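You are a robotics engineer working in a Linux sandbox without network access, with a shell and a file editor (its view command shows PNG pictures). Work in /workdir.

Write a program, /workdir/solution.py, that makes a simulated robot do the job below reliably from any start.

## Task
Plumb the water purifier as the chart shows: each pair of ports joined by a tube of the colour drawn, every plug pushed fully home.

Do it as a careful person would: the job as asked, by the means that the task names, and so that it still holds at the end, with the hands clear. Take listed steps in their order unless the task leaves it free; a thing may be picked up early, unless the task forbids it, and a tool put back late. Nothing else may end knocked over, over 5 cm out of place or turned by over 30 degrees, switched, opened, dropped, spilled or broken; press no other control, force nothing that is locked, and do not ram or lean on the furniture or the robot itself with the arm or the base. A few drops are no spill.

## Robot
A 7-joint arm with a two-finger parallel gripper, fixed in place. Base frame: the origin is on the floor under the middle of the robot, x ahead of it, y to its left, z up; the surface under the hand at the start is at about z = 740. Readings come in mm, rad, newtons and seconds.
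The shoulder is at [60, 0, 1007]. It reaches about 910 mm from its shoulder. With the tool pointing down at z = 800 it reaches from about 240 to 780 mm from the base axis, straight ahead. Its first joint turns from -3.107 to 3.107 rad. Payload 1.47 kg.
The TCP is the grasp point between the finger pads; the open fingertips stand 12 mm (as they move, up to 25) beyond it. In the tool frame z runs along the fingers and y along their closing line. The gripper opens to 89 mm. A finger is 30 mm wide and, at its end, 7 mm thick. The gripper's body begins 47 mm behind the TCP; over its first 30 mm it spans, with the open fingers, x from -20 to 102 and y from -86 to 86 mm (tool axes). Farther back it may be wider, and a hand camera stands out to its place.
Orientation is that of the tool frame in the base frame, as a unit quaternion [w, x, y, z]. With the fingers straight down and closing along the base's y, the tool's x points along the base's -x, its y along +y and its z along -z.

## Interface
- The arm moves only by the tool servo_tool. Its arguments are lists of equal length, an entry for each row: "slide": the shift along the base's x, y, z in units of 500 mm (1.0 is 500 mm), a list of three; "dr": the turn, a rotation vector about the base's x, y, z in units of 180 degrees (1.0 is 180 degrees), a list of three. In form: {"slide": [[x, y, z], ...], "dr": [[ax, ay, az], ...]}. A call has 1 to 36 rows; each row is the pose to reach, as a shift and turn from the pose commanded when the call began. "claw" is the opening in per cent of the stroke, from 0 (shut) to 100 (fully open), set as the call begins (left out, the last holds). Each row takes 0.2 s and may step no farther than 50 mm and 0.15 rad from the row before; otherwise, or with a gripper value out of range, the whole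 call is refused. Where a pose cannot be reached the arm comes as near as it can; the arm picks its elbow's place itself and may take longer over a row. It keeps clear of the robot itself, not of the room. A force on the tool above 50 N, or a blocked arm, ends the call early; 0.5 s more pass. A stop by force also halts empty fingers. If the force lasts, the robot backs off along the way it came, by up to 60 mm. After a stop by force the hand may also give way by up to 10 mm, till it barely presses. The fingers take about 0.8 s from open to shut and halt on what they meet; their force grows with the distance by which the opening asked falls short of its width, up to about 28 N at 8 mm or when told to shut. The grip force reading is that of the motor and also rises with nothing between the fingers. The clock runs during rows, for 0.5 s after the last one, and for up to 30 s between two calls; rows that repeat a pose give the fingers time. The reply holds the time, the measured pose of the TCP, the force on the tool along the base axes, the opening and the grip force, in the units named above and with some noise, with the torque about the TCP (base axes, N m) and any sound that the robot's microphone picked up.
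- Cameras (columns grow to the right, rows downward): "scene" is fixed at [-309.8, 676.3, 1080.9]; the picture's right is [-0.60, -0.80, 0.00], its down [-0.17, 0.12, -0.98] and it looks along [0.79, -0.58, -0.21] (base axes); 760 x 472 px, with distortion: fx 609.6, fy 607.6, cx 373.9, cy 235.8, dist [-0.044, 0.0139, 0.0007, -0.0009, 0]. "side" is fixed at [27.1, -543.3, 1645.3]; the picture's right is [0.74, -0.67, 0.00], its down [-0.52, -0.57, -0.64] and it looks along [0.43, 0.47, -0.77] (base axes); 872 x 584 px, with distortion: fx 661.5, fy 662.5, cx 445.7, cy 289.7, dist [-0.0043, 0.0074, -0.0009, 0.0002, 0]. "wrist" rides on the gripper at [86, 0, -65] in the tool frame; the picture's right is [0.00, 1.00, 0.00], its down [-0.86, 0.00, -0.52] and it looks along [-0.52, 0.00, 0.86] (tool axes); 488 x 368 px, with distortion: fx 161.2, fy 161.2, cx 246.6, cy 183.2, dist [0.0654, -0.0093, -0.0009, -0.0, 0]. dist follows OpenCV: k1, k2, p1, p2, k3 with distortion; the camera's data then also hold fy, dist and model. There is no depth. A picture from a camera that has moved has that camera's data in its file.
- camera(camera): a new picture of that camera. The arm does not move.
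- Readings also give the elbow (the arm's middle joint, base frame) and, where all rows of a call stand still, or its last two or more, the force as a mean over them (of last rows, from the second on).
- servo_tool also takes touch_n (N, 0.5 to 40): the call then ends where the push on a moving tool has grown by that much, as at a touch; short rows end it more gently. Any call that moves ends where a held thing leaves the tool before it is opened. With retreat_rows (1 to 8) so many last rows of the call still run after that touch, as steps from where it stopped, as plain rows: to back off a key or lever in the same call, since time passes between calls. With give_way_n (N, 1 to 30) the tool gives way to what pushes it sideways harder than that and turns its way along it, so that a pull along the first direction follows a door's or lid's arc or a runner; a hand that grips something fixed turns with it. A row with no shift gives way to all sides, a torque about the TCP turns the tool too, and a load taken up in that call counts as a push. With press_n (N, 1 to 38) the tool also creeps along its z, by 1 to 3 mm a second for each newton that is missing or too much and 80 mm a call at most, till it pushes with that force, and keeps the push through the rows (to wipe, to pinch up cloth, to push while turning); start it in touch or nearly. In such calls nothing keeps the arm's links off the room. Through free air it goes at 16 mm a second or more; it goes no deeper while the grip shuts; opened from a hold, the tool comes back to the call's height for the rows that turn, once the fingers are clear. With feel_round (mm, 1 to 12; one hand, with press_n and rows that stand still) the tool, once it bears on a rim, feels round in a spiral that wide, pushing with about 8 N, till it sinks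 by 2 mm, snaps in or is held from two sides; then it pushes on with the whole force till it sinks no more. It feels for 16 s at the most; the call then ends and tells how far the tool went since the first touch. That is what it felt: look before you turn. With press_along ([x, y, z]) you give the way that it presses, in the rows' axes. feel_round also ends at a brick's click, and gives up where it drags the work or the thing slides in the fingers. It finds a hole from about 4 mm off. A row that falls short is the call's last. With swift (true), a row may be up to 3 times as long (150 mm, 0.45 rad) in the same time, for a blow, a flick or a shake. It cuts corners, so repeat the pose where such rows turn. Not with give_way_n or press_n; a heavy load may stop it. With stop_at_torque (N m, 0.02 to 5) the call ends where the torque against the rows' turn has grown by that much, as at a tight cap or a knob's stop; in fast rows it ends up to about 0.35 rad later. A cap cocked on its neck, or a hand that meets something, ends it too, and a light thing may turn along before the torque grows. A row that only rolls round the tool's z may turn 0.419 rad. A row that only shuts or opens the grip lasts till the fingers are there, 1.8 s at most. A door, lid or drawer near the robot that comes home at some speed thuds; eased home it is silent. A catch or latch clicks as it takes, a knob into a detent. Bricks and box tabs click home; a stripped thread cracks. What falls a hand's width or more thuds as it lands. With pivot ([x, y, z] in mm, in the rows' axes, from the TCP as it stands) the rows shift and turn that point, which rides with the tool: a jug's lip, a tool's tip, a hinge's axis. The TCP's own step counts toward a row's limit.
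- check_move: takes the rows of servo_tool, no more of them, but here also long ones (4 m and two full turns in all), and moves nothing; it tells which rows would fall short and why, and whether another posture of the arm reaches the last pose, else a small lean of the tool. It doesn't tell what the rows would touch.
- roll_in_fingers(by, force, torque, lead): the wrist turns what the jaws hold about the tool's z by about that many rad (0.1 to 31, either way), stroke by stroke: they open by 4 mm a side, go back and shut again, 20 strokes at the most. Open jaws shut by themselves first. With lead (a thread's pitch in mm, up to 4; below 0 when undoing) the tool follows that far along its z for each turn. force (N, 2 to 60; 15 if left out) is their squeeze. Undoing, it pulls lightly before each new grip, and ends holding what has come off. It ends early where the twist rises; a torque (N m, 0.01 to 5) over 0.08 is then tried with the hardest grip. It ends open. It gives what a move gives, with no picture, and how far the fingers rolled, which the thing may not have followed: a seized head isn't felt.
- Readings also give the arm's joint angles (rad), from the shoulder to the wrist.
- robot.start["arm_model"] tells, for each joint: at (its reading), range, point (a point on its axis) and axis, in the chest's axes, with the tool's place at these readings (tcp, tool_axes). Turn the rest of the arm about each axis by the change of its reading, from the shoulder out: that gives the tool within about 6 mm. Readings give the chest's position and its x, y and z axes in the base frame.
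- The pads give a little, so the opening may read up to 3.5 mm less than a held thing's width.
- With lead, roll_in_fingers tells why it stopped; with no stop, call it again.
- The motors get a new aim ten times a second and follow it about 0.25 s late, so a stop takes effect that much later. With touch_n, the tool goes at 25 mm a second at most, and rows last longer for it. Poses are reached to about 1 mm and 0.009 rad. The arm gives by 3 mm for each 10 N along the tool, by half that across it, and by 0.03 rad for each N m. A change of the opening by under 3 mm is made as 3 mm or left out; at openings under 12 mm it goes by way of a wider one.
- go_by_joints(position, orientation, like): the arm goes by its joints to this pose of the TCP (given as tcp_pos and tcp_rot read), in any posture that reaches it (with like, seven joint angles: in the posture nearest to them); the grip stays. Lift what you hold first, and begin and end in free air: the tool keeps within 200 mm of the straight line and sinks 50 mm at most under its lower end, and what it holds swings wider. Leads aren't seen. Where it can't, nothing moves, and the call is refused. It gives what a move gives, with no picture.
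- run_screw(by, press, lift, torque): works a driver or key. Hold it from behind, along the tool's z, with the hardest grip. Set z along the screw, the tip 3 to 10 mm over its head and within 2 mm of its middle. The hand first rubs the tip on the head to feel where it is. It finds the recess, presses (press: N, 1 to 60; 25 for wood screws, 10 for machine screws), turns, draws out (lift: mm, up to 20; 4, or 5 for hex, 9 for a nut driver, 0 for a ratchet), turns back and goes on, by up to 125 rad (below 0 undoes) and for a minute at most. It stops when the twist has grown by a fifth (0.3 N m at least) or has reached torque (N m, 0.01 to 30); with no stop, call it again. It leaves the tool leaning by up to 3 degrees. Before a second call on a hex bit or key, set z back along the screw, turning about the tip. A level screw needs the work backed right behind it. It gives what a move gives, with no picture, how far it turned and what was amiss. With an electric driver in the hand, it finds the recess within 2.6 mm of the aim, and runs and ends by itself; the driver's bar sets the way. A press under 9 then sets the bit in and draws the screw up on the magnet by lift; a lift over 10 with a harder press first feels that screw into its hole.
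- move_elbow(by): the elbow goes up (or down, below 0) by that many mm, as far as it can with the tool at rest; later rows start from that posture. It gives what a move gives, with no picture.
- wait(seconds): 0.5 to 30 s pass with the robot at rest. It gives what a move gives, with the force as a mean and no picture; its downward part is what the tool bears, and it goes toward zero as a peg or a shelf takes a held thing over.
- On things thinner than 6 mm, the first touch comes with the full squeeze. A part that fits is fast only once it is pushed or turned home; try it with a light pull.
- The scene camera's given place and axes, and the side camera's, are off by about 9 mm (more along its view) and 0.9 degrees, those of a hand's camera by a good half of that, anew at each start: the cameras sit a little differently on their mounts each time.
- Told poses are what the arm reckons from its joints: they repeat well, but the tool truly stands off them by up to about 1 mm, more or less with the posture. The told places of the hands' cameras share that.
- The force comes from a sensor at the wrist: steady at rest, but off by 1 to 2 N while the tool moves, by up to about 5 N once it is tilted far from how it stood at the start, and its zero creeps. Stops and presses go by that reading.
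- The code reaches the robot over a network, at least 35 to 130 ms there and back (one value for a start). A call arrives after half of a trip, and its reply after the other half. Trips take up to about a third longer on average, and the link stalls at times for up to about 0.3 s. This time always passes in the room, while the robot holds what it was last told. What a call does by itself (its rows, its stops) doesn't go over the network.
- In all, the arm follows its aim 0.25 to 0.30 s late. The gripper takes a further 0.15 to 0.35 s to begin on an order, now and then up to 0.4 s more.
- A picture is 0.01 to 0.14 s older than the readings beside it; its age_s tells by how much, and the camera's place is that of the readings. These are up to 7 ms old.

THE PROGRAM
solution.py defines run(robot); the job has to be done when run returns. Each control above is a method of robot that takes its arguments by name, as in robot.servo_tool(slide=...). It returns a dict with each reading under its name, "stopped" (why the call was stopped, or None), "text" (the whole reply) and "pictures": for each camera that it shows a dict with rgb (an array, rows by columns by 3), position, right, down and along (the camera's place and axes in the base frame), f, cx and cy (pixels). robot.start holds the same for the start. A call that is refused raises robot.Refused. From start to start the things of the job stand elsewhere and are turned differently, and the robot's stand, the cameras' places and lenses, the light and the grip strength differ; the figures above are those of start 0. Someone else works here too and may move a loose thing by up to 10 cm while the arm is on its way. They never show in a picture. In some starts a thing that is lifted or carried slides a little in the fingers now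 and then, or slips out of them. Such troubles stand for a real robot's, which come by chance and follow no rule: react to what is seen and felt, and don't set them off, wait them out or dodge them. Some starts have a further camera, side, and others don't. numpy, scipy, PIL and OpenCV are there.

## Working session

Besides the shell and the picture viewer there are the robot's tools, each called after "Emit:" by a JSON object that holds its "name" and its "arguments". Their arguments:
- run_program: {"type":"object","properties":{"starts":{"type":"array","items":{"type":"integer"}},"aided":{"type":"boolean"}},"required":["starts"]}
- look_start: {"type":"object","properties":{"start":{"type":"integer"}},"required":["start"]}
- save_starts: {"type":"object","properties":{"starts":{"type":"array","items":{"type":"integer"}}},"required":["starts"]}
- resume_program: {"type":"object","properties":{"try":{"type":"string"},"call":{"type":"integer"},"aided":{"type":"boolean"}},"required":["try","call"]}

Start 0 reads:
t: 0.0
tcp_pos: [305.4, 376.0, 1068.9]
tcp_rot: [0.0, 0.0, 1.0, 0.0]
force: [0.0, 0.0, 0.0]
wrist_torque: [0.0, 0.0, 0.0]
gripper_width: 88.8
finger_force: 0.0
joint angles: [0.976, -0.103, 0.016, 1.862, 0.002, 1.382, -2.15]
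elbow: [72.1, 19.2, 1304.2]
chest position: [0.1, -0.1, 1006.8]
chest axes: [[1.0, 0.0, 0.0], [0.0, 1.0, 0.0], [0.0, 0.0, 1.0]]
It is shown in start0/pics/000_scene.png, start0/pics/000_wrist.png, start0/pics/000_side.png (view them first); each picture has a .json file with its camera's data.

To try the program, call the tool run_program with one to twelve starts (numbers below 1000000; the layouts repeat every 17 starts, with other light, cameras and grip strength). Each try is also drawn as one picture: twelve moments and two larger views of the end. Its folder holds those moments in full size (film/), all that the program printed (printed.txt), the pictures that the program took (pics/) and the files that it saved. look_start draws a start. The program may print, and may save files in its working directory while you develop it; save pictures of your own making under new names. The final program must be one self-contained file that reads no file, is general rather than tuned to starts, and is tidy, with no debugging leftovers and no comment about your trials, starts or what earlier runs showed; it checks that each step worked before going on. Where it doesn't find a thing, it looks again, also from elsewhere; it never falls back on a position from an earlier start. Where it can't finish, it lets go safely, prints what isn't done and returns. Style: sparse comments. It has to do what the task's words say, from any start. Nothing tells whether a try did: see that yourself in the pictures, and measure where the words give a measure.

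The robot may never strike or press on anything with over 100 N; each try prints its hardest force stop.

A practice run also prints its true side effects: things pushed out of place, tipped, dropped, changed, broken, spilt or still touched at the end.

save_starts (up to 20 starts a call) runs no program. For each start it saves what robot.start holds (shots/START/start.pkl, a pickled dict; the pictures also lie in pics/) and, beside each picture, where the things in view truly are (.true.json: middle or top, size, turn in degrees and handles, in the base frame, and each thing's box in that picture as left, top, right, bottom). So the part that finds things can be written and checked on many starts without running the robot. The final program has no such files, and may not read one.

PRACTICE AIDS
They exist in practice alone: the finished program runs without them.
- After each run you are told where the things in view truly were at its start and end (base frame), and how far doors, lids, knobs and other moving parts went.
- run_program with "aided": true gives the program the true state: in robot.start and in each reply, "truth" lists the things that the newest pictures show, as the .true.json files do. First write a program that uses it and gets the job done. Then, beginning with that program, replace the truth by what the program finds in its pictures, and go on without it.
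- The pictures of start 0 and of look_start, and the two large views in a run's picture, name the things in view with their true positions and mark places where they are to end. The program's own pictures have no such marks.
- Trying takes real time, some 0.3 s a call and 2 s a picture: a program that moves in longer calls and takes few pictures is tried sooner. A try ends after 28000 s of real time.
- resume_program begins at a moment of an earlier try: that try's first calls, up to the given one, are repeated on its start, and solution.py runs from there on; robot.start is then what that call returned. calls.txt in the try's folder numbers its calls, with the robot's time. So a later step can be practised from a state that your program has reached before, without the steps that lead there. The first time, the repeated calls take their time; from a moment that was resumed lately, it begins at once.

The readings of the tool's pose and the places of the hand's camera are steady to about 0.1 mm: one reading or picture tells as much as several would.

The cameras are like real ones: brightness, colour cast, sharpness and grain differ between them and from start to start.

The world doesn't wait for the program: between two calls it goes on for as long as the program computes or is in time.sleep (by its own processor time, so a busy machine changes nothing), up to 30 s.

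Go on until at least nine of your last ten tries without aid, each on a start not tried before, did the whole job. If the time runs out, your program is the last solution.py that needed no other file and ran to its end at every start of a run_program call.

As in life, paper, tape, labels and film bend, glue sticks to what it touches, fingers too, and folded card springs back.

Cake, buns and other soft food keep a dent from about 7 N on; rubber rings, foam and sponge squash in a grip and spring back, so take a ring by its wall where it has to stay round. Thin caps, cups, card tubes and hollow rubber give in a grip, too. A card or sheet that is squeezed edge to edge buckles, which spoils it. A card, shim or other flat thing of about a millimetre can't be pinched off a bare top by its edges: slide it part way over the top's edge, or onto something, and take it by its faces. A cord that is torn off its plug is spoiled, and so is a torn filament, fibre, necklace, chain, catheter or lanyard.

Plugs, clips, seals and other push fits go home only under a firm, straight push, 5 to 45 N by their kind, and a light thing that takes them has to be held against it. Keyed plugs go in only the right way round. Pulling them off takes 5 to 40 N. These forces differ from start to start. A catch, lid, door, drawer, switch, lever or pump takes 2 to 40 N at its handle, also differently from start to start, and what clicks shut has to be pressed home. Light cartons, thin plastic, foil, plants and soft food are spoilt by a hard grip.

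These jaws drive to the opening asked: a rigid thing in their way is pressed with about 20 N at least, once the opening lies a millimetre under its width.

```bash
cd /workdir; ls -laR . | head -50; cat start0/pics/*.json; nproc; free -g; python3 -c "import cv2, scipy, numpy; print(cv2.__version__, scipy.__version__, numpy.__version__)"; pip list 2>/dev/null
```

```text
.:
total 16
drwxr-xr-x  4 agent agent 4096 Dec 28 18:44 .
drwxr-xr-x 22 root  root  4096 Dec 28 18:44 ..
drwxr-xr-x  2 agent agent 4096 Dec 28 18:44 pics
drwxr-xr-x  3 agent agent 4096 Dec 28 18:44 start0

./pics:
total 8
drwxr-xr-x 2 agent agent 4096 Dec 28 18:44 .
drwxr-xr-x 4 agent agent 4096 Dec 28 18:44 ..

./start0:
total 12
drwxr-xr-x 3 agent agent 4096 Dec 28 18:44 .
drwxr-xr-x 4 agent agent 4096 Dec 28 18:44 ..
drwxr-xr-x 2 agent agent 4096 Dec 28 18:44 pics

./start0/pics:
total 1464
drwxr-xr-x 2 agent agent   4096 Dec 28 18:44 .
drwxr-xr-x 3 agent agent   4096 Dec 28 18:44 ..
-rw-r--r-- 1 agent agent    276 Jan  1  1970 000_scene.json
-rw-r--r-- 1 agent agent 550947 Jan  1  1970 000_scene.png
-rw-r--r-- 1 agent agent    273 Jan  1  1970 000_side.json
-rw-r--r-- 1 agent agent 651052 Jan  1  1970 000_side.png
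-rw-r--r-- 1 agent agent    270 Jan  1  1970 000_wrist.json
-rw-r--r-- 1 agent agent 273692 Jan  1  1970 000_wrist.png
{"position": [-309.8, 676.3, 1080.9], "right": [-0.5955, -0.8034, 0.0], "down": [-0.1672, 0.1239, -0.9781], "along": [0.7858, -0.5824, -0.2082], "f": 609.6, "cx": 373.9, "cy": 235.8, "fy": 607.6, "dist": [-0.044, 0.0139, 0.0007, -0.0009, 0], "model": "radial", "age_s": 0.031}{"position": [27.1, -543.3, 1645.3], "right": [0.7432, -0.6691, 0.0], "down": [-0.515, -0.572, -0.6385], "along": [0.4272, 0.4745, -0.7696], "f": 661.5, "cx": 445.7, "cy": 289.7, "fy": 662.5, "dist": [-0.0043, 0.0074, -0.0009, 0.0002, 0], "model": "radial", "age_s": 0.037}{"position": [218.0, 376.9, 1133.4], "right": [0.0008, 1.0, 0.0007], "down": [0.8562, -0.0011, 0.5166], "along": [0.5166, 0.0002, -0.8562], "f": 161.2, "cx": 246.6, "cy": 183.2, "fy": 161.2, "dist": [0.0654, -0.0093, -0.0009, -0.0, 0], "model": "radial", "age_s": 0.027}2
               total        used        free      shared  buff/cache   available
Mem:               3           0           3           0           0           3
Swap:              0           0           0
4.12.0 1.16.1 2.3.5
```

View /workdir/start0/pics/000_scene.png

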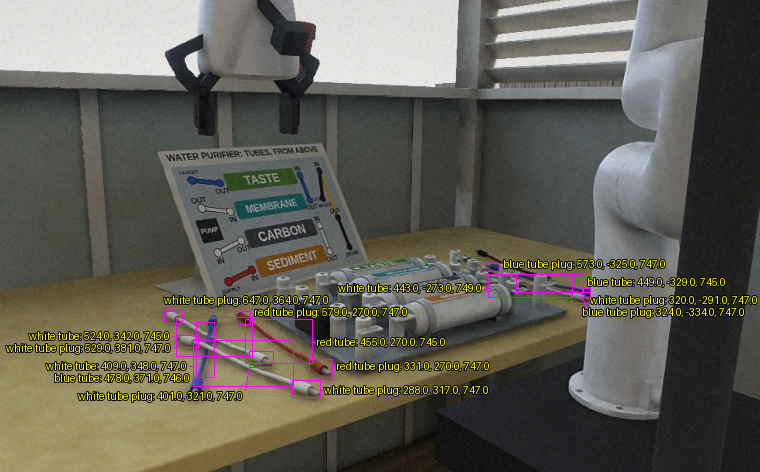

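View /workdir/start0/pics/000_wrist.png

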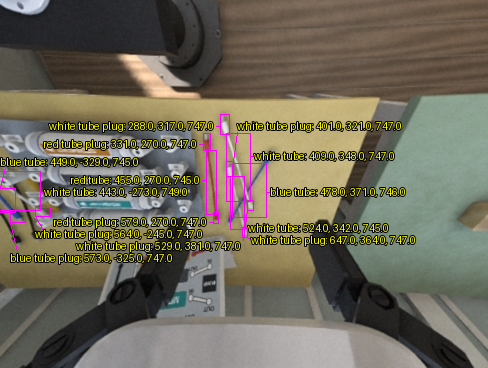

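View /workdir/start0/pics/000_side.png

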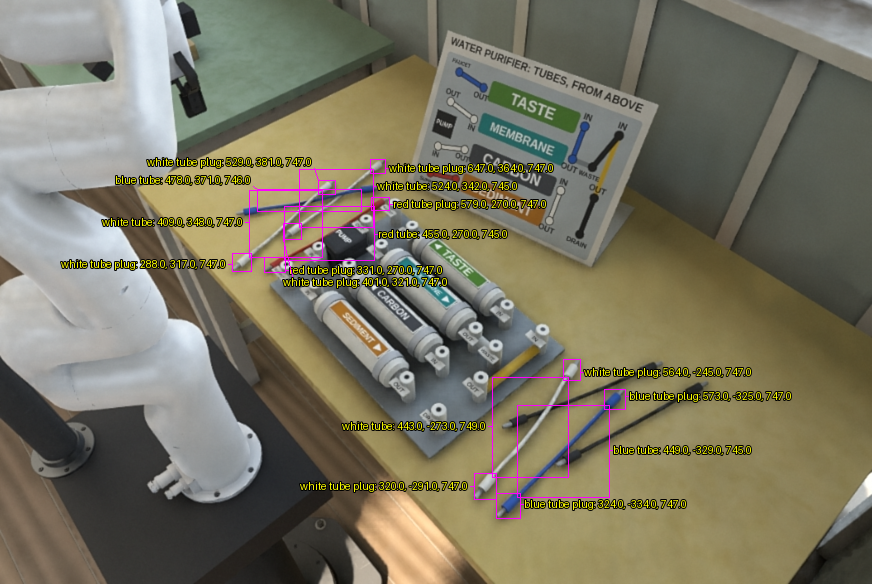

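Emit:
{"name": "save_starts", "arguments": {"starts": [0,1,2,3,4,5,6,7,8,9,10,11,12,13,14,15,16]}}

```text
shots/0: start.pkl, pics/000_scene.true.json, pics/000_wrist.true.json, pics/000_side.true.json
shots/1: start.pkl, pics/000_scene.true.json, pics/000_wrist.true.json, pics/000_side.true.json
shots/2: start.pkl, pics/000_scene.true.json, pics/000_wrist.true.json, pics/000_side.true.json
shots/3: start.pkl, pics/000_scene.true.json, pics/000_wrist.true.json, pics/000_side.true.json
shots/4: start.pkl, pics/000_scene.true.json, pics/000_wrist.true.json, pics/000_side.true.json
shots/5: start.pkl, pics/000_scene.true.json, pics/000_wrist.true.json, pics/000_side.true.json
shots/6: start.pkl, pics/000_scene.true.json, pics/000_wrist.true.json, pics/000_side.true.json
shots/7: start.pkl, pics/000_scene.true.json, pics/000_wrist.true.json, pics/000_side.true.json
shots/8: start.pkl, pics/000_scene.true.json, pics/000_wrist.true.json, pics/000_side.true.json
shots/9: start.pkl, pics/000_scene.true.json, pics/000_wrist.true.json, pics/000_side.true.json
shots/10: start.pkl, pics/000_scene.true.json, pics/000_wrist.true.json, pics/000_side.true.json
shots/11: start.pkl, pics/000_scene.true.json, pics/000_wrist.true.json, pics/000_side.true.json
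shots/12: start.pkl, pics/000_scene.true.json, pics/000_wrist.true.json, pics/000_side.true.json
shots/13: start.pkl, pics/000_scene.true.json, pics/000_wrist.true.json, pics/000_side.true.json
shots/14: start.pkl, pics/000_scene.true.json, pics/000_wrist.true.json, pics/000_side.true.json
shots/15: start.pkl, pics/000_scene.true.json, pics/000_wrist.true.json, pics/000_side.true.json
shots/16: start.pkl, pics/000_scene.true.json, pics/000_wrist.true.json, pics/000_side.true.json
```

```bash
cd /workdir; ls -R shots/0; cat shots/0/pics/000_side.true.json; echo; cat shots/0/pics/000_wrist.true.json; echo; python3 -c "
import pickle
s=pickle.load(open('shots/0/start.pkl','rb'))
for k,v in s.items():
    if k=='pictures':
        for c,p in v.items(): print(c,{a:(b if a!='rgb' else b.shape) for a,b in p.items()})
    else: print(k,v)
"
```

```text
shots/0:
pics
start.pkl

shots/0/pics:
000_scene.json
000_scene.png
000_scene.true.json
000_side.json
000_side.png
000_side.true.json
000_wrist.json
000_wrist.png
000_wrist.true.json
{"time_s": 0.0, "things": [{"name": "red tube", "centre": [455.0, 270.0, 745.0], "corners": [[561.0, 270.0, 747.0], [349.0, 270.0, 747.0], [349.0, 270.0, 747.0], [561.0, 270.0, 747.0]], "top_z": 747.0, "box": [284, 206, 374, 260]}, {"name": "red tube plug", "centre": [331.0, 270.0, 747.0], "size": [14.0, 14.0, 41.0], "yaw": -90.0, "tilt": 90, "foot_top_z": [740.0, 754.0], "box": [264, 257, 285, 272]}, {"name": "red tube plug", "centre": [579.0, 270.0, 747.0], "size": [14.0, 14.0, 41.0], "yaw": -90.0, "tilt": 90, "foot_top_z": [740.0, 754.0], "box": [371, 197, 389, 210]}, {"name": "white tube", "centre": [443.0, -273.0, 749.0], "corners": [[546.0, -249.0, 748.0], [339.0, -288.0, 747.0], [339.0, -288.0, 747.0], [546.0, -249.0, 748.0]], "top_z": 751.0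, "box": [492, 377, 568, 477]}, {"name": "white tube plug", "centre": [320.0, -291.0, 747.0], "size": [14.0, 14.0, 41.0], "yaw": 99.0, "tilt": 90, "foot_top_z": [739.0, 755.0], "box": [474, 473, 496, 499]}, {"name": "white tube plug", "centre": [564.0, -245.0, 747.0], "size": [14.0, 14.0, 41.0], "yaw": 85.0, "tilt": 88, "foot_top_z": [739.0, 756.0], "box": [563, 359, 580, 380]}, {"name": "white tube", "centre": [524.0, 342.0, 745.0], "corners": [[628.0, 361.0, 747.0], [420.0, 324.0, 747.0], [420.0, 324.0, 747.0], [628.0, 361.0, 747.0]], "top_z": 747.0, "box": [299, 169, 373, 227]}, {"name": "white tube plug", "centre": [401.0, 321.0, 747.0], "size": [14.0, 14.0, 41.0], "yaw": -81.0, "tilt": 90, "foot_top_z": [740.0, 754.0], "box": [283, 223, 301, 239]}, {"name": "white tube plug", "centre": [647.0, 364.0, 747.0], "size": [14.0, 14.0, 41.0], "yaw": -80.0, "tilt": 90, "foot_top_z": [740.0, 754.0], "box": [370, 159, 385, 173]}, {"name": "white tube", "centre": [409.0, 348.0, 747.0], "corners": [[511.0, 376.0, 749.0], [306.0, 321.0, 747.0], [306.0, 321.0, 747.0], [511.0, 376.0, 749.0]], "top_z": 750.0, "box": [249, 190, 322, 257]}, {"name": "white tube plug", "centre": [288.0, 317.0, 747.0], "size": [14.0, 14.0, 41.0], "yaw": -76.0, "tilt": 90, "foot_top_z": [740.0, 754.0], "box": [232, 253, 251, 271]}, {"name": "white tube plug", "centre": [529.0, 381.0, 747.0], "size": [14.0, 14.0, 41.0], "yaw": -74.0, "tilt": 86, "foot_top_z": [739.0, 756.0], "box": [318, 180, 335, 194]}, {"name": "blue tube", "centre": [449.0, -329.0, 745.0], "corners": [[555.0, -326.0, 747.0], [343.0, -333.0, 747.0], [343.0, -333.0, 747.0], [555.0, -326.0, 747.0]], "top_z": 747.0, "box": [517, 405, 609, 497]}, {"name": "blue tube plug", "centre": [324.0, -334.0, 747.0], "size": [14.0, 14.0, 41.0], "yaw":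 -88.0, "tilt": 90, "foot_top_z": [740.0, 754.0], "box": [496, 493, 520, 518]}, {"name": "blue tube plug", "centre": [573.0, -325.0, 747.0], "size": [14.0, 14.0, 41.0], "yaw": -88.0, "tilt": 90, "foot_top_z": [740.0, 754.0], "box": [604, 389, 625, 409]}, {"name": "blue tube", "centre": [478.0, 371.0, 746.0], "corners": [[384.0, 419.0, 747.0], [384.0, 419.0, 747.0], [573.0, 324.0, 749.0], [573.0, 324.0, 749.0]], "top_z": 750.0, "box": [257, 189, 361, 211]}]}
{"time_s": 0.0, "things": [{"name": "red tube", "centre": [455.0, 270.0, 745.0], "corners": [[561.0, 270.0, 747.0], [349.0, 270.0, 747.0], [349.0, 270.0, 747.0], [561.0, 270.0, 747.0]], "top_z": 747.0, "box": [206, 150, 216, 214]}, {"name": "red tube plug", "centre": [331.0, 270.0, 747.0], "size": [14.0, 14.0, 41.0], "yaw": -90.0, "tilt": 90, "foot_top_z": [740.0, 754.0], "box": [203, 133, 210, 150]}, {"name": "red tube plug", "centre": [579.0, 270.0, 747.0], "size": [14.0, 14.0, 41.0], "yaw": -90.0, "tilt": 90, "foot_top_z": [740.0, 754.0], "box": [213, 212, 218, 223]}, {"name": "white tube", "centre": [443.0, -273.0, 749.0], "corners": [[546.0, -249.0, 748.0], [339.0, -288.0, 747.0], [339.0, -288.0, 747.0], [546.0, -249.0, 748.0]], "top_z": 751.0, "box": [-5, 171, 40, 210]}, {"name": "white tube plug", "centre": [320.0, -291.0, 747.0], "size": [14.0, 14.0, 41.0], "yaw": 99.0, "tilt": 90, "foot_top_z": [739.0, 755.0]}, {"name": "white tube plug", "centre": [564.0, -245.0, 747.0], "size": [14.0, 14.0, 41.0], "yaw": 85.0, "tilt": 88, "foot_top_z": [739.0, 756.0], "box": [35, 207, 50, 216]}, {"name": "white tube", "centre": [524.0, 342.0, 745.0], "corners": [[628.0, 361.0, 747.0], [420.0, 324.0, 747.0], [420.0, 324.0, 747.0], [628.0, 361.0, 747.0]], "top_z": 747.0, "box": [230, 176, 244, 229]}, {"name": "white tube plug",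 "centre": [401.0, 321.0, 747.0], "size": [14.0, 14.0, 41.0], "yaw": -81.0, "tilt": 90, "foot_top_z": [740.0, 754.0], "box": [226, 161, 233, 176]}, {"name": "white tube plug", "centre": [647.0, 364.0, 747.0], "size": [14.0, 14.0, 41.0], "yaw": -80.0, "tilt": 90, "foot_top_z": [740.0, 754.0], "box": [242, 227, 247, 237]}, {"name": "white tube", "centre": [409.0, 348.0, 747.0], "corners": [[511.0, 376.0, 749.0], [306.0, 321.0, 747.0], [306.0, 321.0, 747.0], [511.0, 376.0, 749.0]], "top_z": 750.0, "box": [226, 133, 250, 201]}, {"name": "white tube plug", "centre": [288.0, 317.0, 747.0], "size": [14.0, 14.0, 41.0], "yaw": -76.0, "tilt": 90, "foot_top_z": [740.0, 754.0], "box": [220, 114, 229, 134]}, {"name": "white tube plug", "centre": [529.0, 381.0, 747.0], "size": [14.0, 14.0, 41.0], "yaw": -74.0, "tilt": 86, "foot_top_z": [739.0, 756.0], "box": [247, 200, 253, 210]}, {"name": "blue tube", "centre": [449.0, -329.0, 745.0], "corners": [[555.0, -326.0, 747.0], [343.0, -333.0, 747.0], [343.0, -333.0, 747.0], [555.0, -326.0, 747.0]], "top_z": 747.0, "box": [-5, 188, 15, 212]}, {"name": "blue tube plug", "centre": [324.0, -334.0, 747.0], "size": [14.0, 14.0, 41.0], "yaw": -88.0, "tilt": 90, "foot_top_z": [740.0, 754.0]}, {"name": "blue tube plug", "centre": [573.0, -325.0, 747.0], "size": [14.0, 14.0, 41.0], "yaw": -88.0, "tilt": 90, "foot_top_z": [740.0, 754.0], "box": [10, 210, 25, 222]}, {"name": "blue tube", "centre": [478.0, 371.0, 746.0], "corners": [[384.0, 419.0, 747.0], [384.0, 419.0, 747.0], [573.0, 324.0, 749.0], [573.0, 324.0, 749.0]], "top_z": 750.0, "box": [232, 163, 266, 217]}]}
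stopped None
text t: 0.0
tcp_pos: [305.4, 376.0, 1068.9]
tcp_rot: [0.0, 0.0, 1.0, 0.0]
force: [0.0, 0.0, 0.0]
wrist_torque: [0.0, 0.0, 0.0]
gripper_width: 88.8
finger_force: 0.0
joint angles: [0.976, -0.103, 0.016, 1.862, 0.002, 1.382, -2.15]
elbow: [72.1, 19.2, 1304.2]
chest position: [0.1, -0.1, 1006.8]
chest axes: [[1.0, 0.0, 0.0], [0.0, 1.0, 0.0], [0.0, 0.0, 1.0]]
t 0.0
tcp_pos [305.4, 376.0, 1068.9]
tcp_rot [0.0, 0.0, 1.0, 0.0]
force [0.0, 0.0, 0.0]
wrist_torque [0.0, 0.0, 0.0]
gripper_width 88.8
finger_force 0.0
joint angles [0.976, -0.103, 0.016, 1.862, 0.002, 1.382, -2.15]
elbow [72.1, 19.2, 1304.2]
chest position [0.1, -0.1, 1006.8]
chest axes [[1.0, 0.0, 0.0], [0.0, 1.0, 0.0], [0.0, 0.0, 1.0]]
scene {'position': array([-309.8,  676.3, 1080.9]), 'right': array([-0.5955, -0.8034,  0.    ]), 'down': array([-0.1672,  0.1239, -0.9781]), 'along': array([ 0.7858, -0.5824, -0.2082]), 'f': 609.6, 'cx': 373.9, 'cy': 235.8, 'fy': 607.6, 'dist': array([-0.044 ,  0.0139,  0.0007, -0.0009,  0.    ]), 'model': 'radial', 'age_s': 0.031, 'rgb': (472, 760, 3)}
wrist {'position': array([ 218. ,  376.9, 1133.4]), 'right': array([8.e-04, 1.e+00, 7.e-04]), 'down': array([ 0.8562, -0.0011,  0.5166]), 'along': array([ 5.166e-01,  2.000e-04, -8.562e-01]), 'f': 161.2, 'cx': 246.6, 'cy': 183.2, 'fy': 161.2, 'dist': array([ 0.0654, -0.0093, -0.0009, -0.    ,  0.    ]), 'model': 'radial', 'age_s': 0.027, 'rgb': (368, 488, 3)}
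side {'position': array([  27.1, -543.3, 1645.3]), 'right': array([ 0.7432, -0.6691,  0.    ]), 'down': array([-0.515 , -0.572 , -0.6385]), 'along': array([ 0.4272,  0.4745, -0.7696]), 'f': 661.5, 'cx': 445.7, 'cy': 289.7, 'fy': 662.5, 'dist': array([-0.0043,  0.0074, -0.0009,  0.0002,  0.    ]), 'model': 'radial', 'age_s': 0.037, 'rgb': (584, 872, 3)}
arm_model {'at': [0.97546, -0.10297, 0.01623, 1.86262, 0.00157, 1.38265, -2.15042], 'range': [[-3.05433, 3.05433], [-2.02458, 2.05949], [-3.05433, 3.05433], [-0.05236, 3.15905], [-3.05433, 3.05433], [-1.65806, 3.10669], [-3.05433, 3.05433]], 'point': [[60.0, 0.0, 0.0], [60.0, 0.0, 0.0], [43.1, -24.9, 291.4], [71.7, 18.8, 296.8], [263.8, 312.5, 308.7], [263.8, 312.5, 308.7], [305.4, 376.0, 211.6]], 'axis': [[0.0, 0.0, 1.0], [-0.828, 0.5608, 0.0], [-0.0576, -0.0851, 0.9947], [-0.8369, 0.5474, -0.0017], [0.5379, 0.8219, -0.1877], [-0.8367, 0.5476, -0.0001], [-0.0002, -0.0006, -1.0]], 'slides': [False, False, False, False, False, False, False], 'tcp': [305.3, 375.9, 61.8], 'tool_axes': [[-1.0, -0.0001, 0.0002], [-0.0001, 1.0, -0.0006], [-0.0002, -0.0006, -1.0]]}
```

```bash
cd /workdir; mkdir -p tmp; cat > tmp/mont.py <<'E'
import pickle,cv2,numpy as np,sys
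for cam in ['side','scene']:
  for k in range(0,17,6):
    ims=[]
    for i in range(k,k+6):
        try:
            s=pickle.load(open(f'shots/{i}/start.pkl','rb'))
            im=s['pictures'][cam]['rgb'][:,:,::-1].copy()
            if k==0 or True: print(i,cam,im.shape,s['pictures'][cam]['position'],s['pictures']['wrist']['f'],s['pictures']['wrist']['rgb'].shape,s['tcp_pos'],s['tcp_rot'])
            im=cv2.resize(im,(800,520))
            cv2.putText(im,str(i),(10,30),0,1,(0,0,255),2)
        except Exception as e:
            im=np.zeros((520,800,3),np.uint8)
        ims.append(im)
    cv2.imwrite(f'tmp/m_{cam}_{k}.png',np.vstack([np.hstack(ims[j:j+2]) for j in (0,2,4)]))
E
python3 tmp/mont.py
```

```text
0 side (584, 872, 3) [  27.1 -543.3 1645.3] 161.2 (368, 488, 3) [305.4, 376.0, 1068.9] [0.0, 0.0, 1.0, 0.0]
1 side (584, 872, 3) [-254.  1447.6 1827.3] 161.2 (368, 488, 3) [392.8, 0.2, 1062.1] [0.001, 0.001, 1.0, -0.002]
2 side (584, 872, 3) [ 286.3 -587.8 1458.5] 161.2 (368, 488, 3) [246.3, 262.4, 1008.4] [0.0, 0.0, 1.0, 0.0]
3 side (584, 872, 3) [-186.3  738.8 1774.5] 161.2 (368, 488, 3) [471.9, 246.4, 1096.4] [0.0, 0.0, 1.0, 0.0]
4 side (584, 872, 3) [ -71.5  581.3 1395.3] 161.2 (368, 488, 3) [407.8, 333.6, 1002.4] [0.0, -0.001, 1.0, 0.0]
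5 side (584, 872, 3) [1092.2  110.7 1638.9] 161.2 (368, 488, 3) [462.1, 12.2, 1007.4] [0.001, -0.002, 1.0, -0.001]
6 side (584, 872, 3) [ -99.5  827.  1407.5] 161.2 (368, 488, 3) [437.2, -117.9, 1099.5] [0.0, 0.0, 1.0, 0.0]
7 side (584, 872, 3) [-162.5 -476.7 1485.5] 161.2 (368, 488, 3) [482.8, -99.6, 1013.8] [0.0, 0.001, 1.0, 0.0]
8 side (584, 872, 3) [ -44.   436.4 1656.8] 161.2 (368, 488, 3) [477.3, -203.9, 1072.4] [-0.002, 0.0, 1.0, 0.0]
9 side (584, 872, 3) [ 488.6  667.  1593.6] 161.2 (368, 488, 3) [422.1, -236.6, 1031.8] [0.0, 0.0, 1.0, 0.0]
10 side (584, 872, 3) [ 353.   970.3 1475.6] 161.2 (368, 488, 3) [443.9, -130.8, 1062.4] [0.0, 0.0, 1.0, 0.001]
11 side (584, 872, 3) [ -28.   767.7 1493.9] 161.2 (368, 488, 3) [369.6, -146.7, 1107.4] [0.001, 0.002, 1.0, 0.0]
12 side (584, 872, 3) [  19.7 -514.  1612. ] 161.2 (368, 488, 3) [366.4, 137.9, 1109.7] [0.0, 0.0, 1.0, 0.0]
13 side (584, 872, 3) [-142.6 1211.6 2032.3] 161.2 (368, 488, 3) [377.0, 348.7, 1015.7] [0.0, 0.0, 1.0, 0.0]
14 side (584, 872, 3) [  59.5  710.1 1406.3] 161.2 (368, 488, 3) [432.6, -164.7, 1044.3] [0.0, 0.0, 1.0, 0.0]
15 side (584, 872, 3) [-197.9 -556.8 1183.2] 161.2 (368, 488, 3) [534.2, 1.8, 1028.4] [0.001, 0.0, 1.0, 0.001]
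16 side (584, 872, 3) [ 253.6  827.3 1446.2] 161.2 (368, 488, 3) [387.6, 56.8, 1074.7] [-0.001, 0.0, 1.0, 0.0]
0 scene (472, 760, 3) [-309.8  676.3 1080.9] 161.2 (368, 488, 3) [305.4, 376.0, 1068.9] [0.0, 0.0, 1.0, 0.0]
1 scene (472, 760, 3) [  -6.7  944.8 1273.2] 161.2 (368, 488, 3) [392.8, 0.2, 1062.1] [0.001, 0.001, 1.0, -0.002]
2 scene (472, 760, 3) [ 675.9  347.6 1800.6] 161.2 (368, 488, 3) [246.3, 262.4, 1008.4] [0.0, 0.0, 1.0, 0.0]
3 scene (472, 760, 3) [ -28.2  763.5 1154.8] 161.2 (368, 488, 3) [471.9, 246.4, 1096.4] [0.0, 0.0, 1.0, 0.0]
4 scene (472, 760, 3) [1251.2 -353.7 1395.4] 161.2 (368, 488, 3) [407.8, 333.6, 1002.4] [0.0, -0.001, 1.0, 0.0]
5 scene (472, 760, 3) [ 233.1  912.2 1284.1] 161.2 (368, 488, 3) [462.1, 12.2, 1007.4] [0.001, -0.002, 1.0, -0.001]
6 scene (472, 760, 3) [  34.4  184.1 1799.6] 161.2 (368, 488, 3) [437.2, -117.9, 1099.5] [0.0, 0.0, 1.0, 0.0]
7 scene (472, 760, 3) [ -50.   804.6 1121. ] 161.2 (368, 488, 3) [482.8, -99.6, 1013.8] [0.0, 0.001, 1.0, 0.0]
8 scene (472, 760, 3) [-240.9  692.2 1121.6] 161.2 (368, 488, 3) [477.3, -203.9, 1072.4] [-0.002, 0.0, 1.0, 0.0]
9 scene (472, 760, 3) [-181.5 -576.6 1231.4] 161.2 (368, 488, 3) [422.1, -236.6, 1031.8] [0.0, 0.0, 1.0, 0.0]
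10 scene (472, 760, 3) [ 238.7  240.1 1885.5] 161.2 (368, 488, 3) [443.9, -130.8, 1062.4] [0.0, 0.0, 1.0, 0.001]
11 scene (472, 760, 3) [ 191.6  230.8 1877.8] 161.2 (368, 488, 3) [369.6, -146.7, 1107.4] [0.001, 0.002, 1.0, 0.0]
12 scene (472, 760, 3) [ -88.6  888.9 1101.5] 161.2 (368, 488, 3) [366.4, 137.9, 1109.7] [0.0, 0.0, 1.0, 0.0]
13 scene (472, 760, 3) [-128.1 -572.1 1502.7] 161.2 (368, 488, 3) [377.0, 348.7, 1015.7] [0.0, 0.0, 1.0, 0.0]
14 scene (472, 760, 3) [ 209.3   95.5 1821.7] 161.2 (368, 488, 3) [432.6, -164.7, 1044.3] [0.0, 0.0, 1.0, 0.0]
15 scene (472, 760, 3) [ 216.2  934.1 1182.5] 161.2 (368, 488, 3) [534.2, 1.8, 1028.4] [0.001, 0.0, 1.0, 0.001]
16 scene (472, 760, 3) [-131.8 -602.9 1286. ] 161.2 (368, 488, 3) [387.6, 56.8, 1074.7] [-0.001, 0.0, 1.0, 0.0]
```

View /workdir/tmp/m_side_0.png

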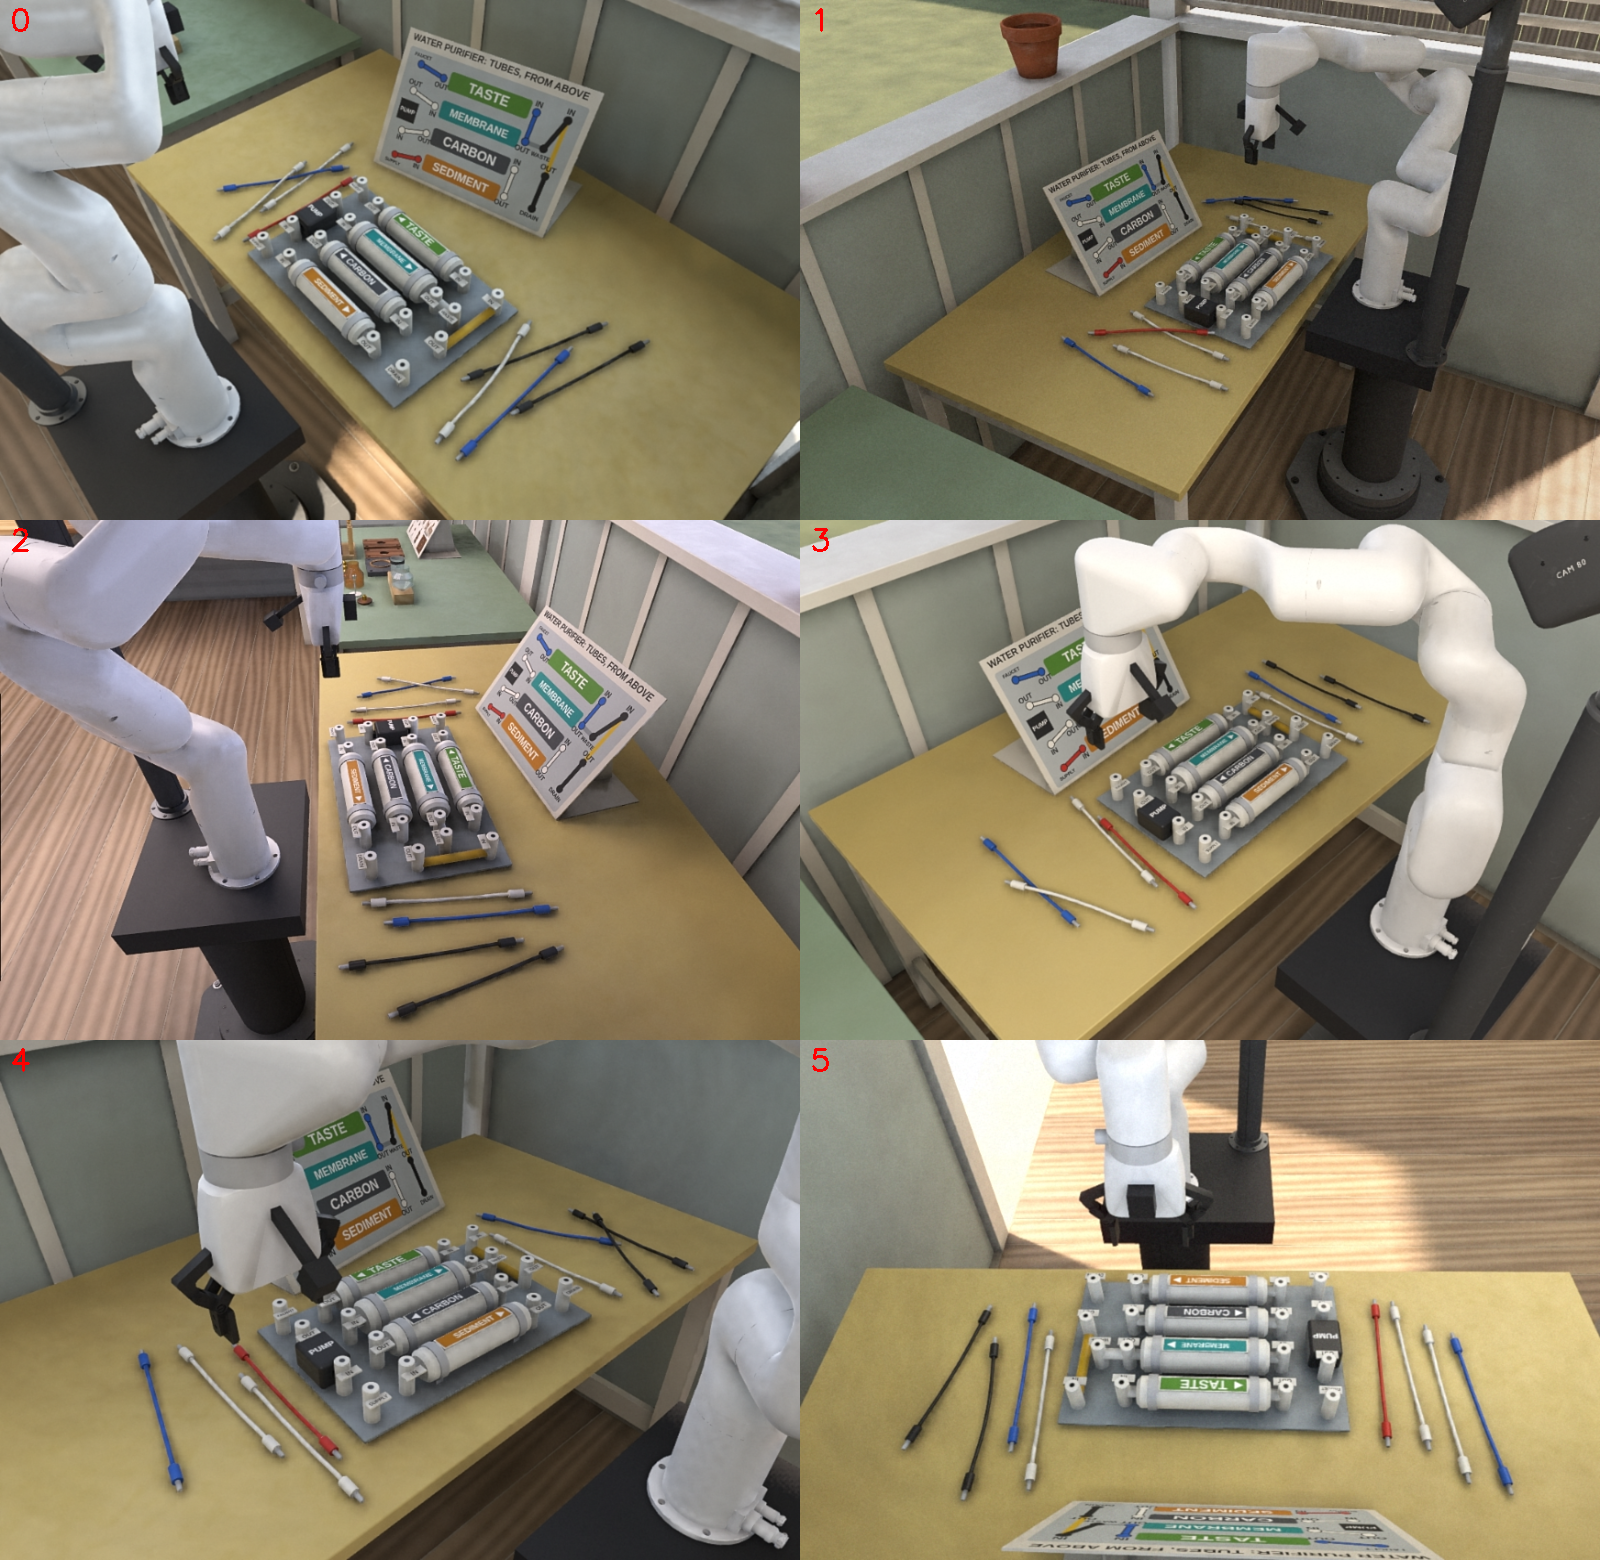

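View /workdir/tmp/m_side_6.png

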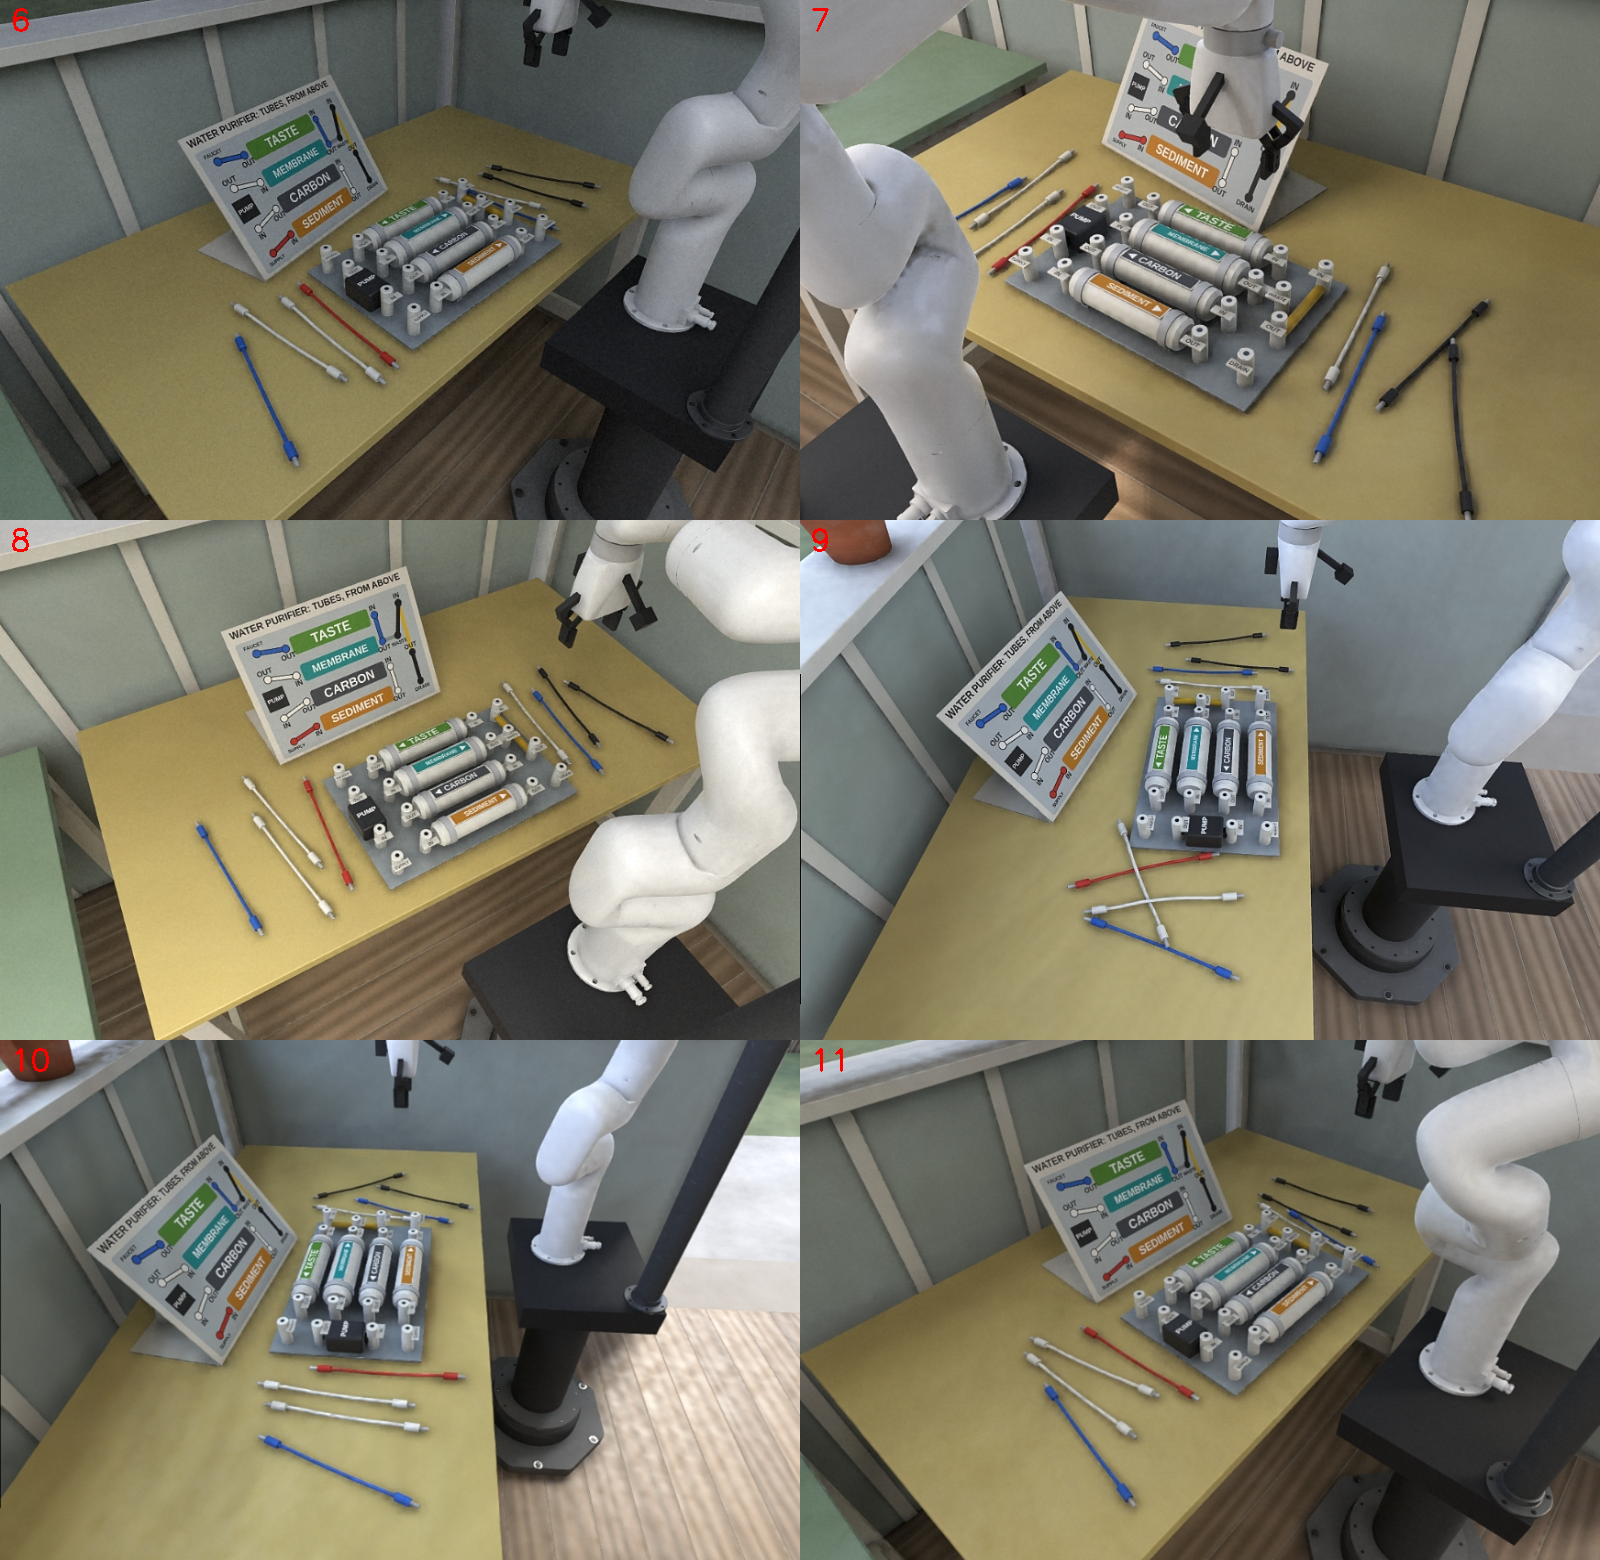

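View /workdir/tmp/m_side_12.png

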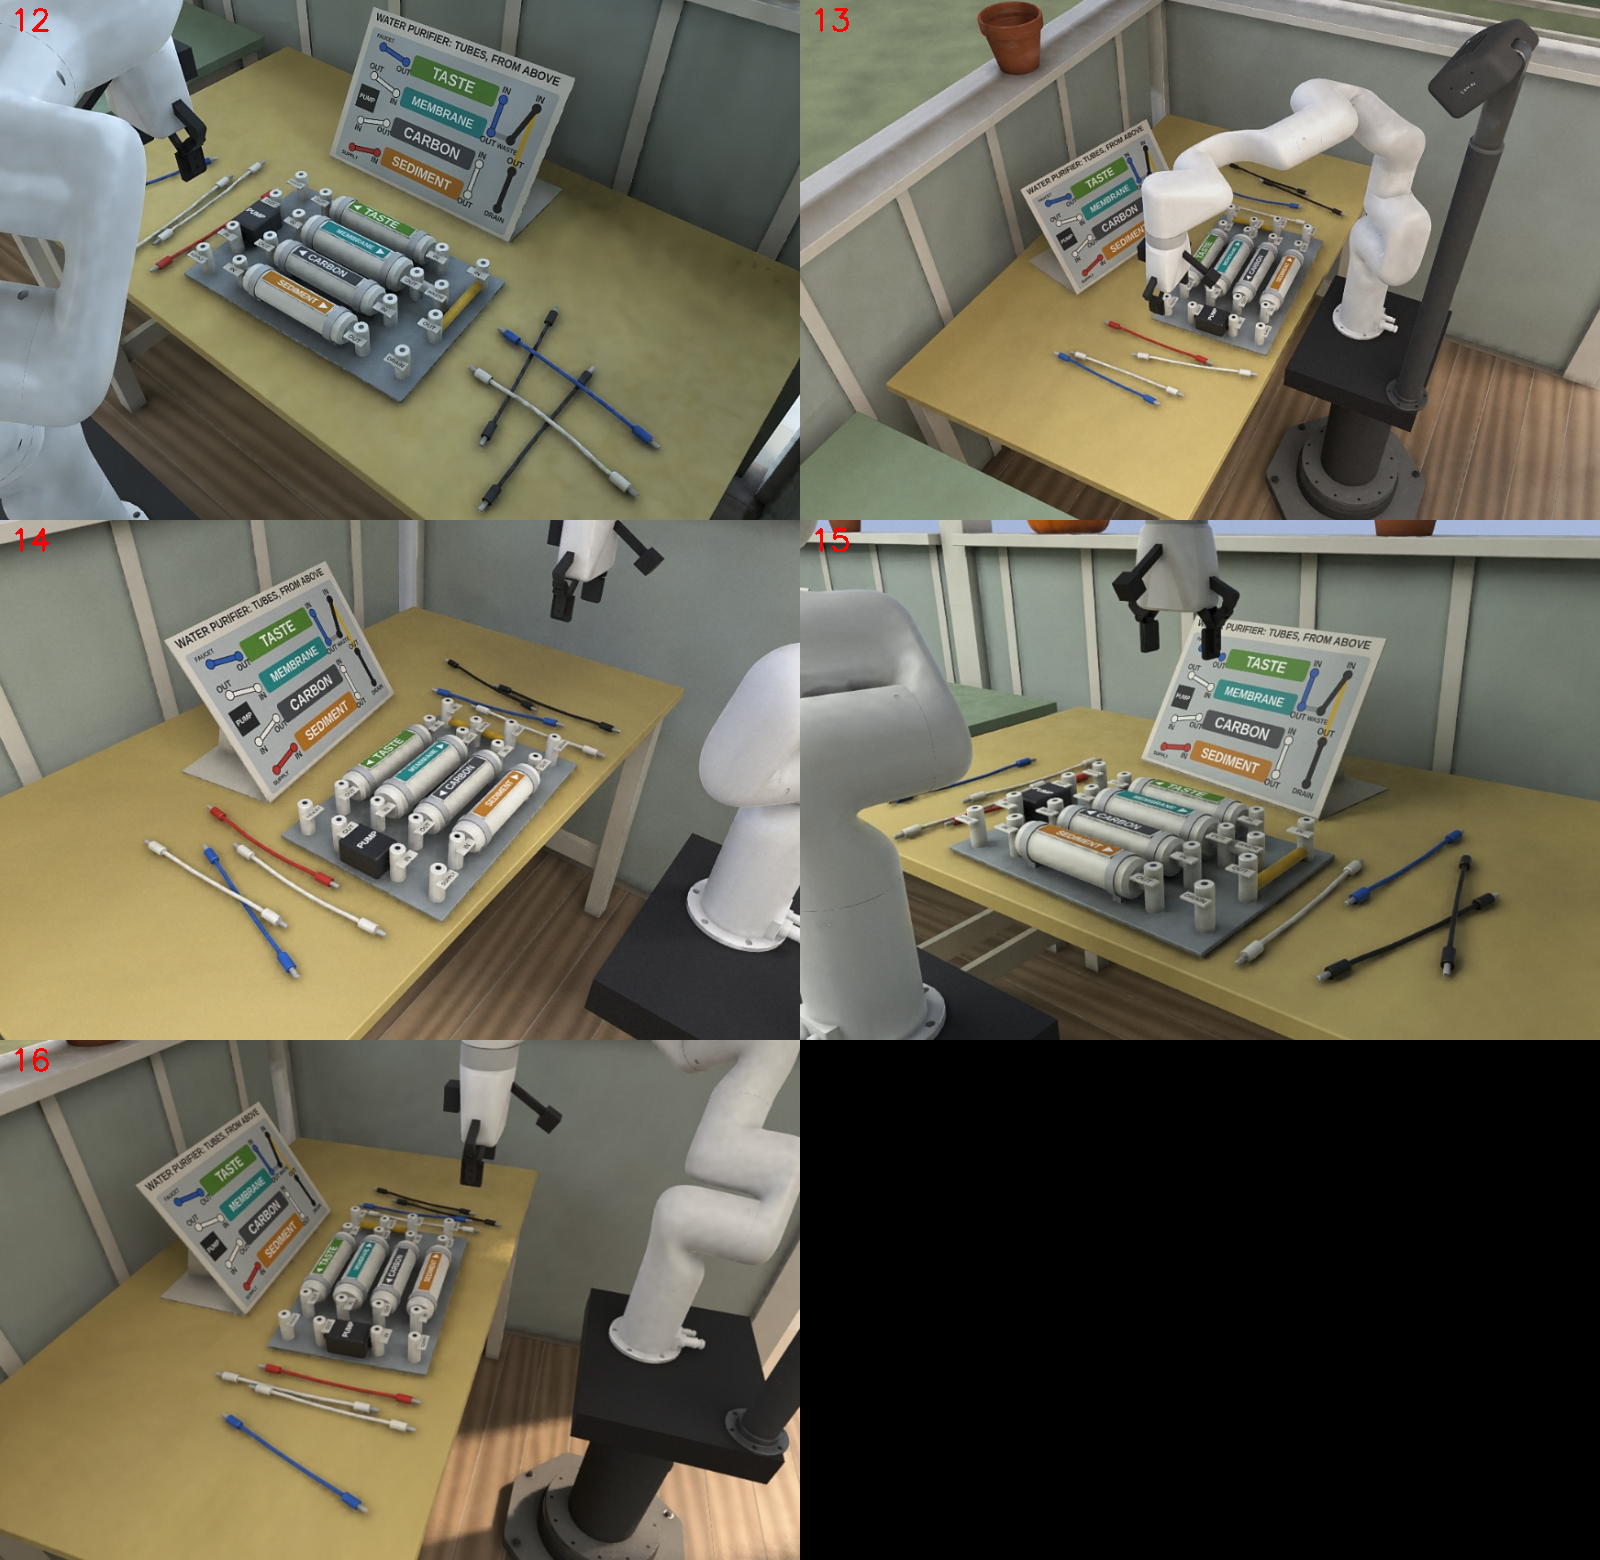

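```bash
cd /workdir; cat > tmp/z.py <<'E'
import cv2,sys
im=cv2.imread(sys.argv[1]); x0,y0,x1,y1,s=map(int,sys.argv[2:7])
cv2.imwrite(sys.argv[7] if len(sys.argv)>7 else 'tmp/z.png',cv2.resize(im[y0:y1,x0:x1],None,fx=s,fy=s,interpolation=cv2.INTER_CUBIC))
E
python3 tmp/z.py shots/12/pics/000_side.png 150 0 750 580 2 tmp/z1.png; python3 tmp/z.py shots/5/pics/000_wrist.png 0 0 488 368 3 tmp/z2.png
```

```text
(no output)
```

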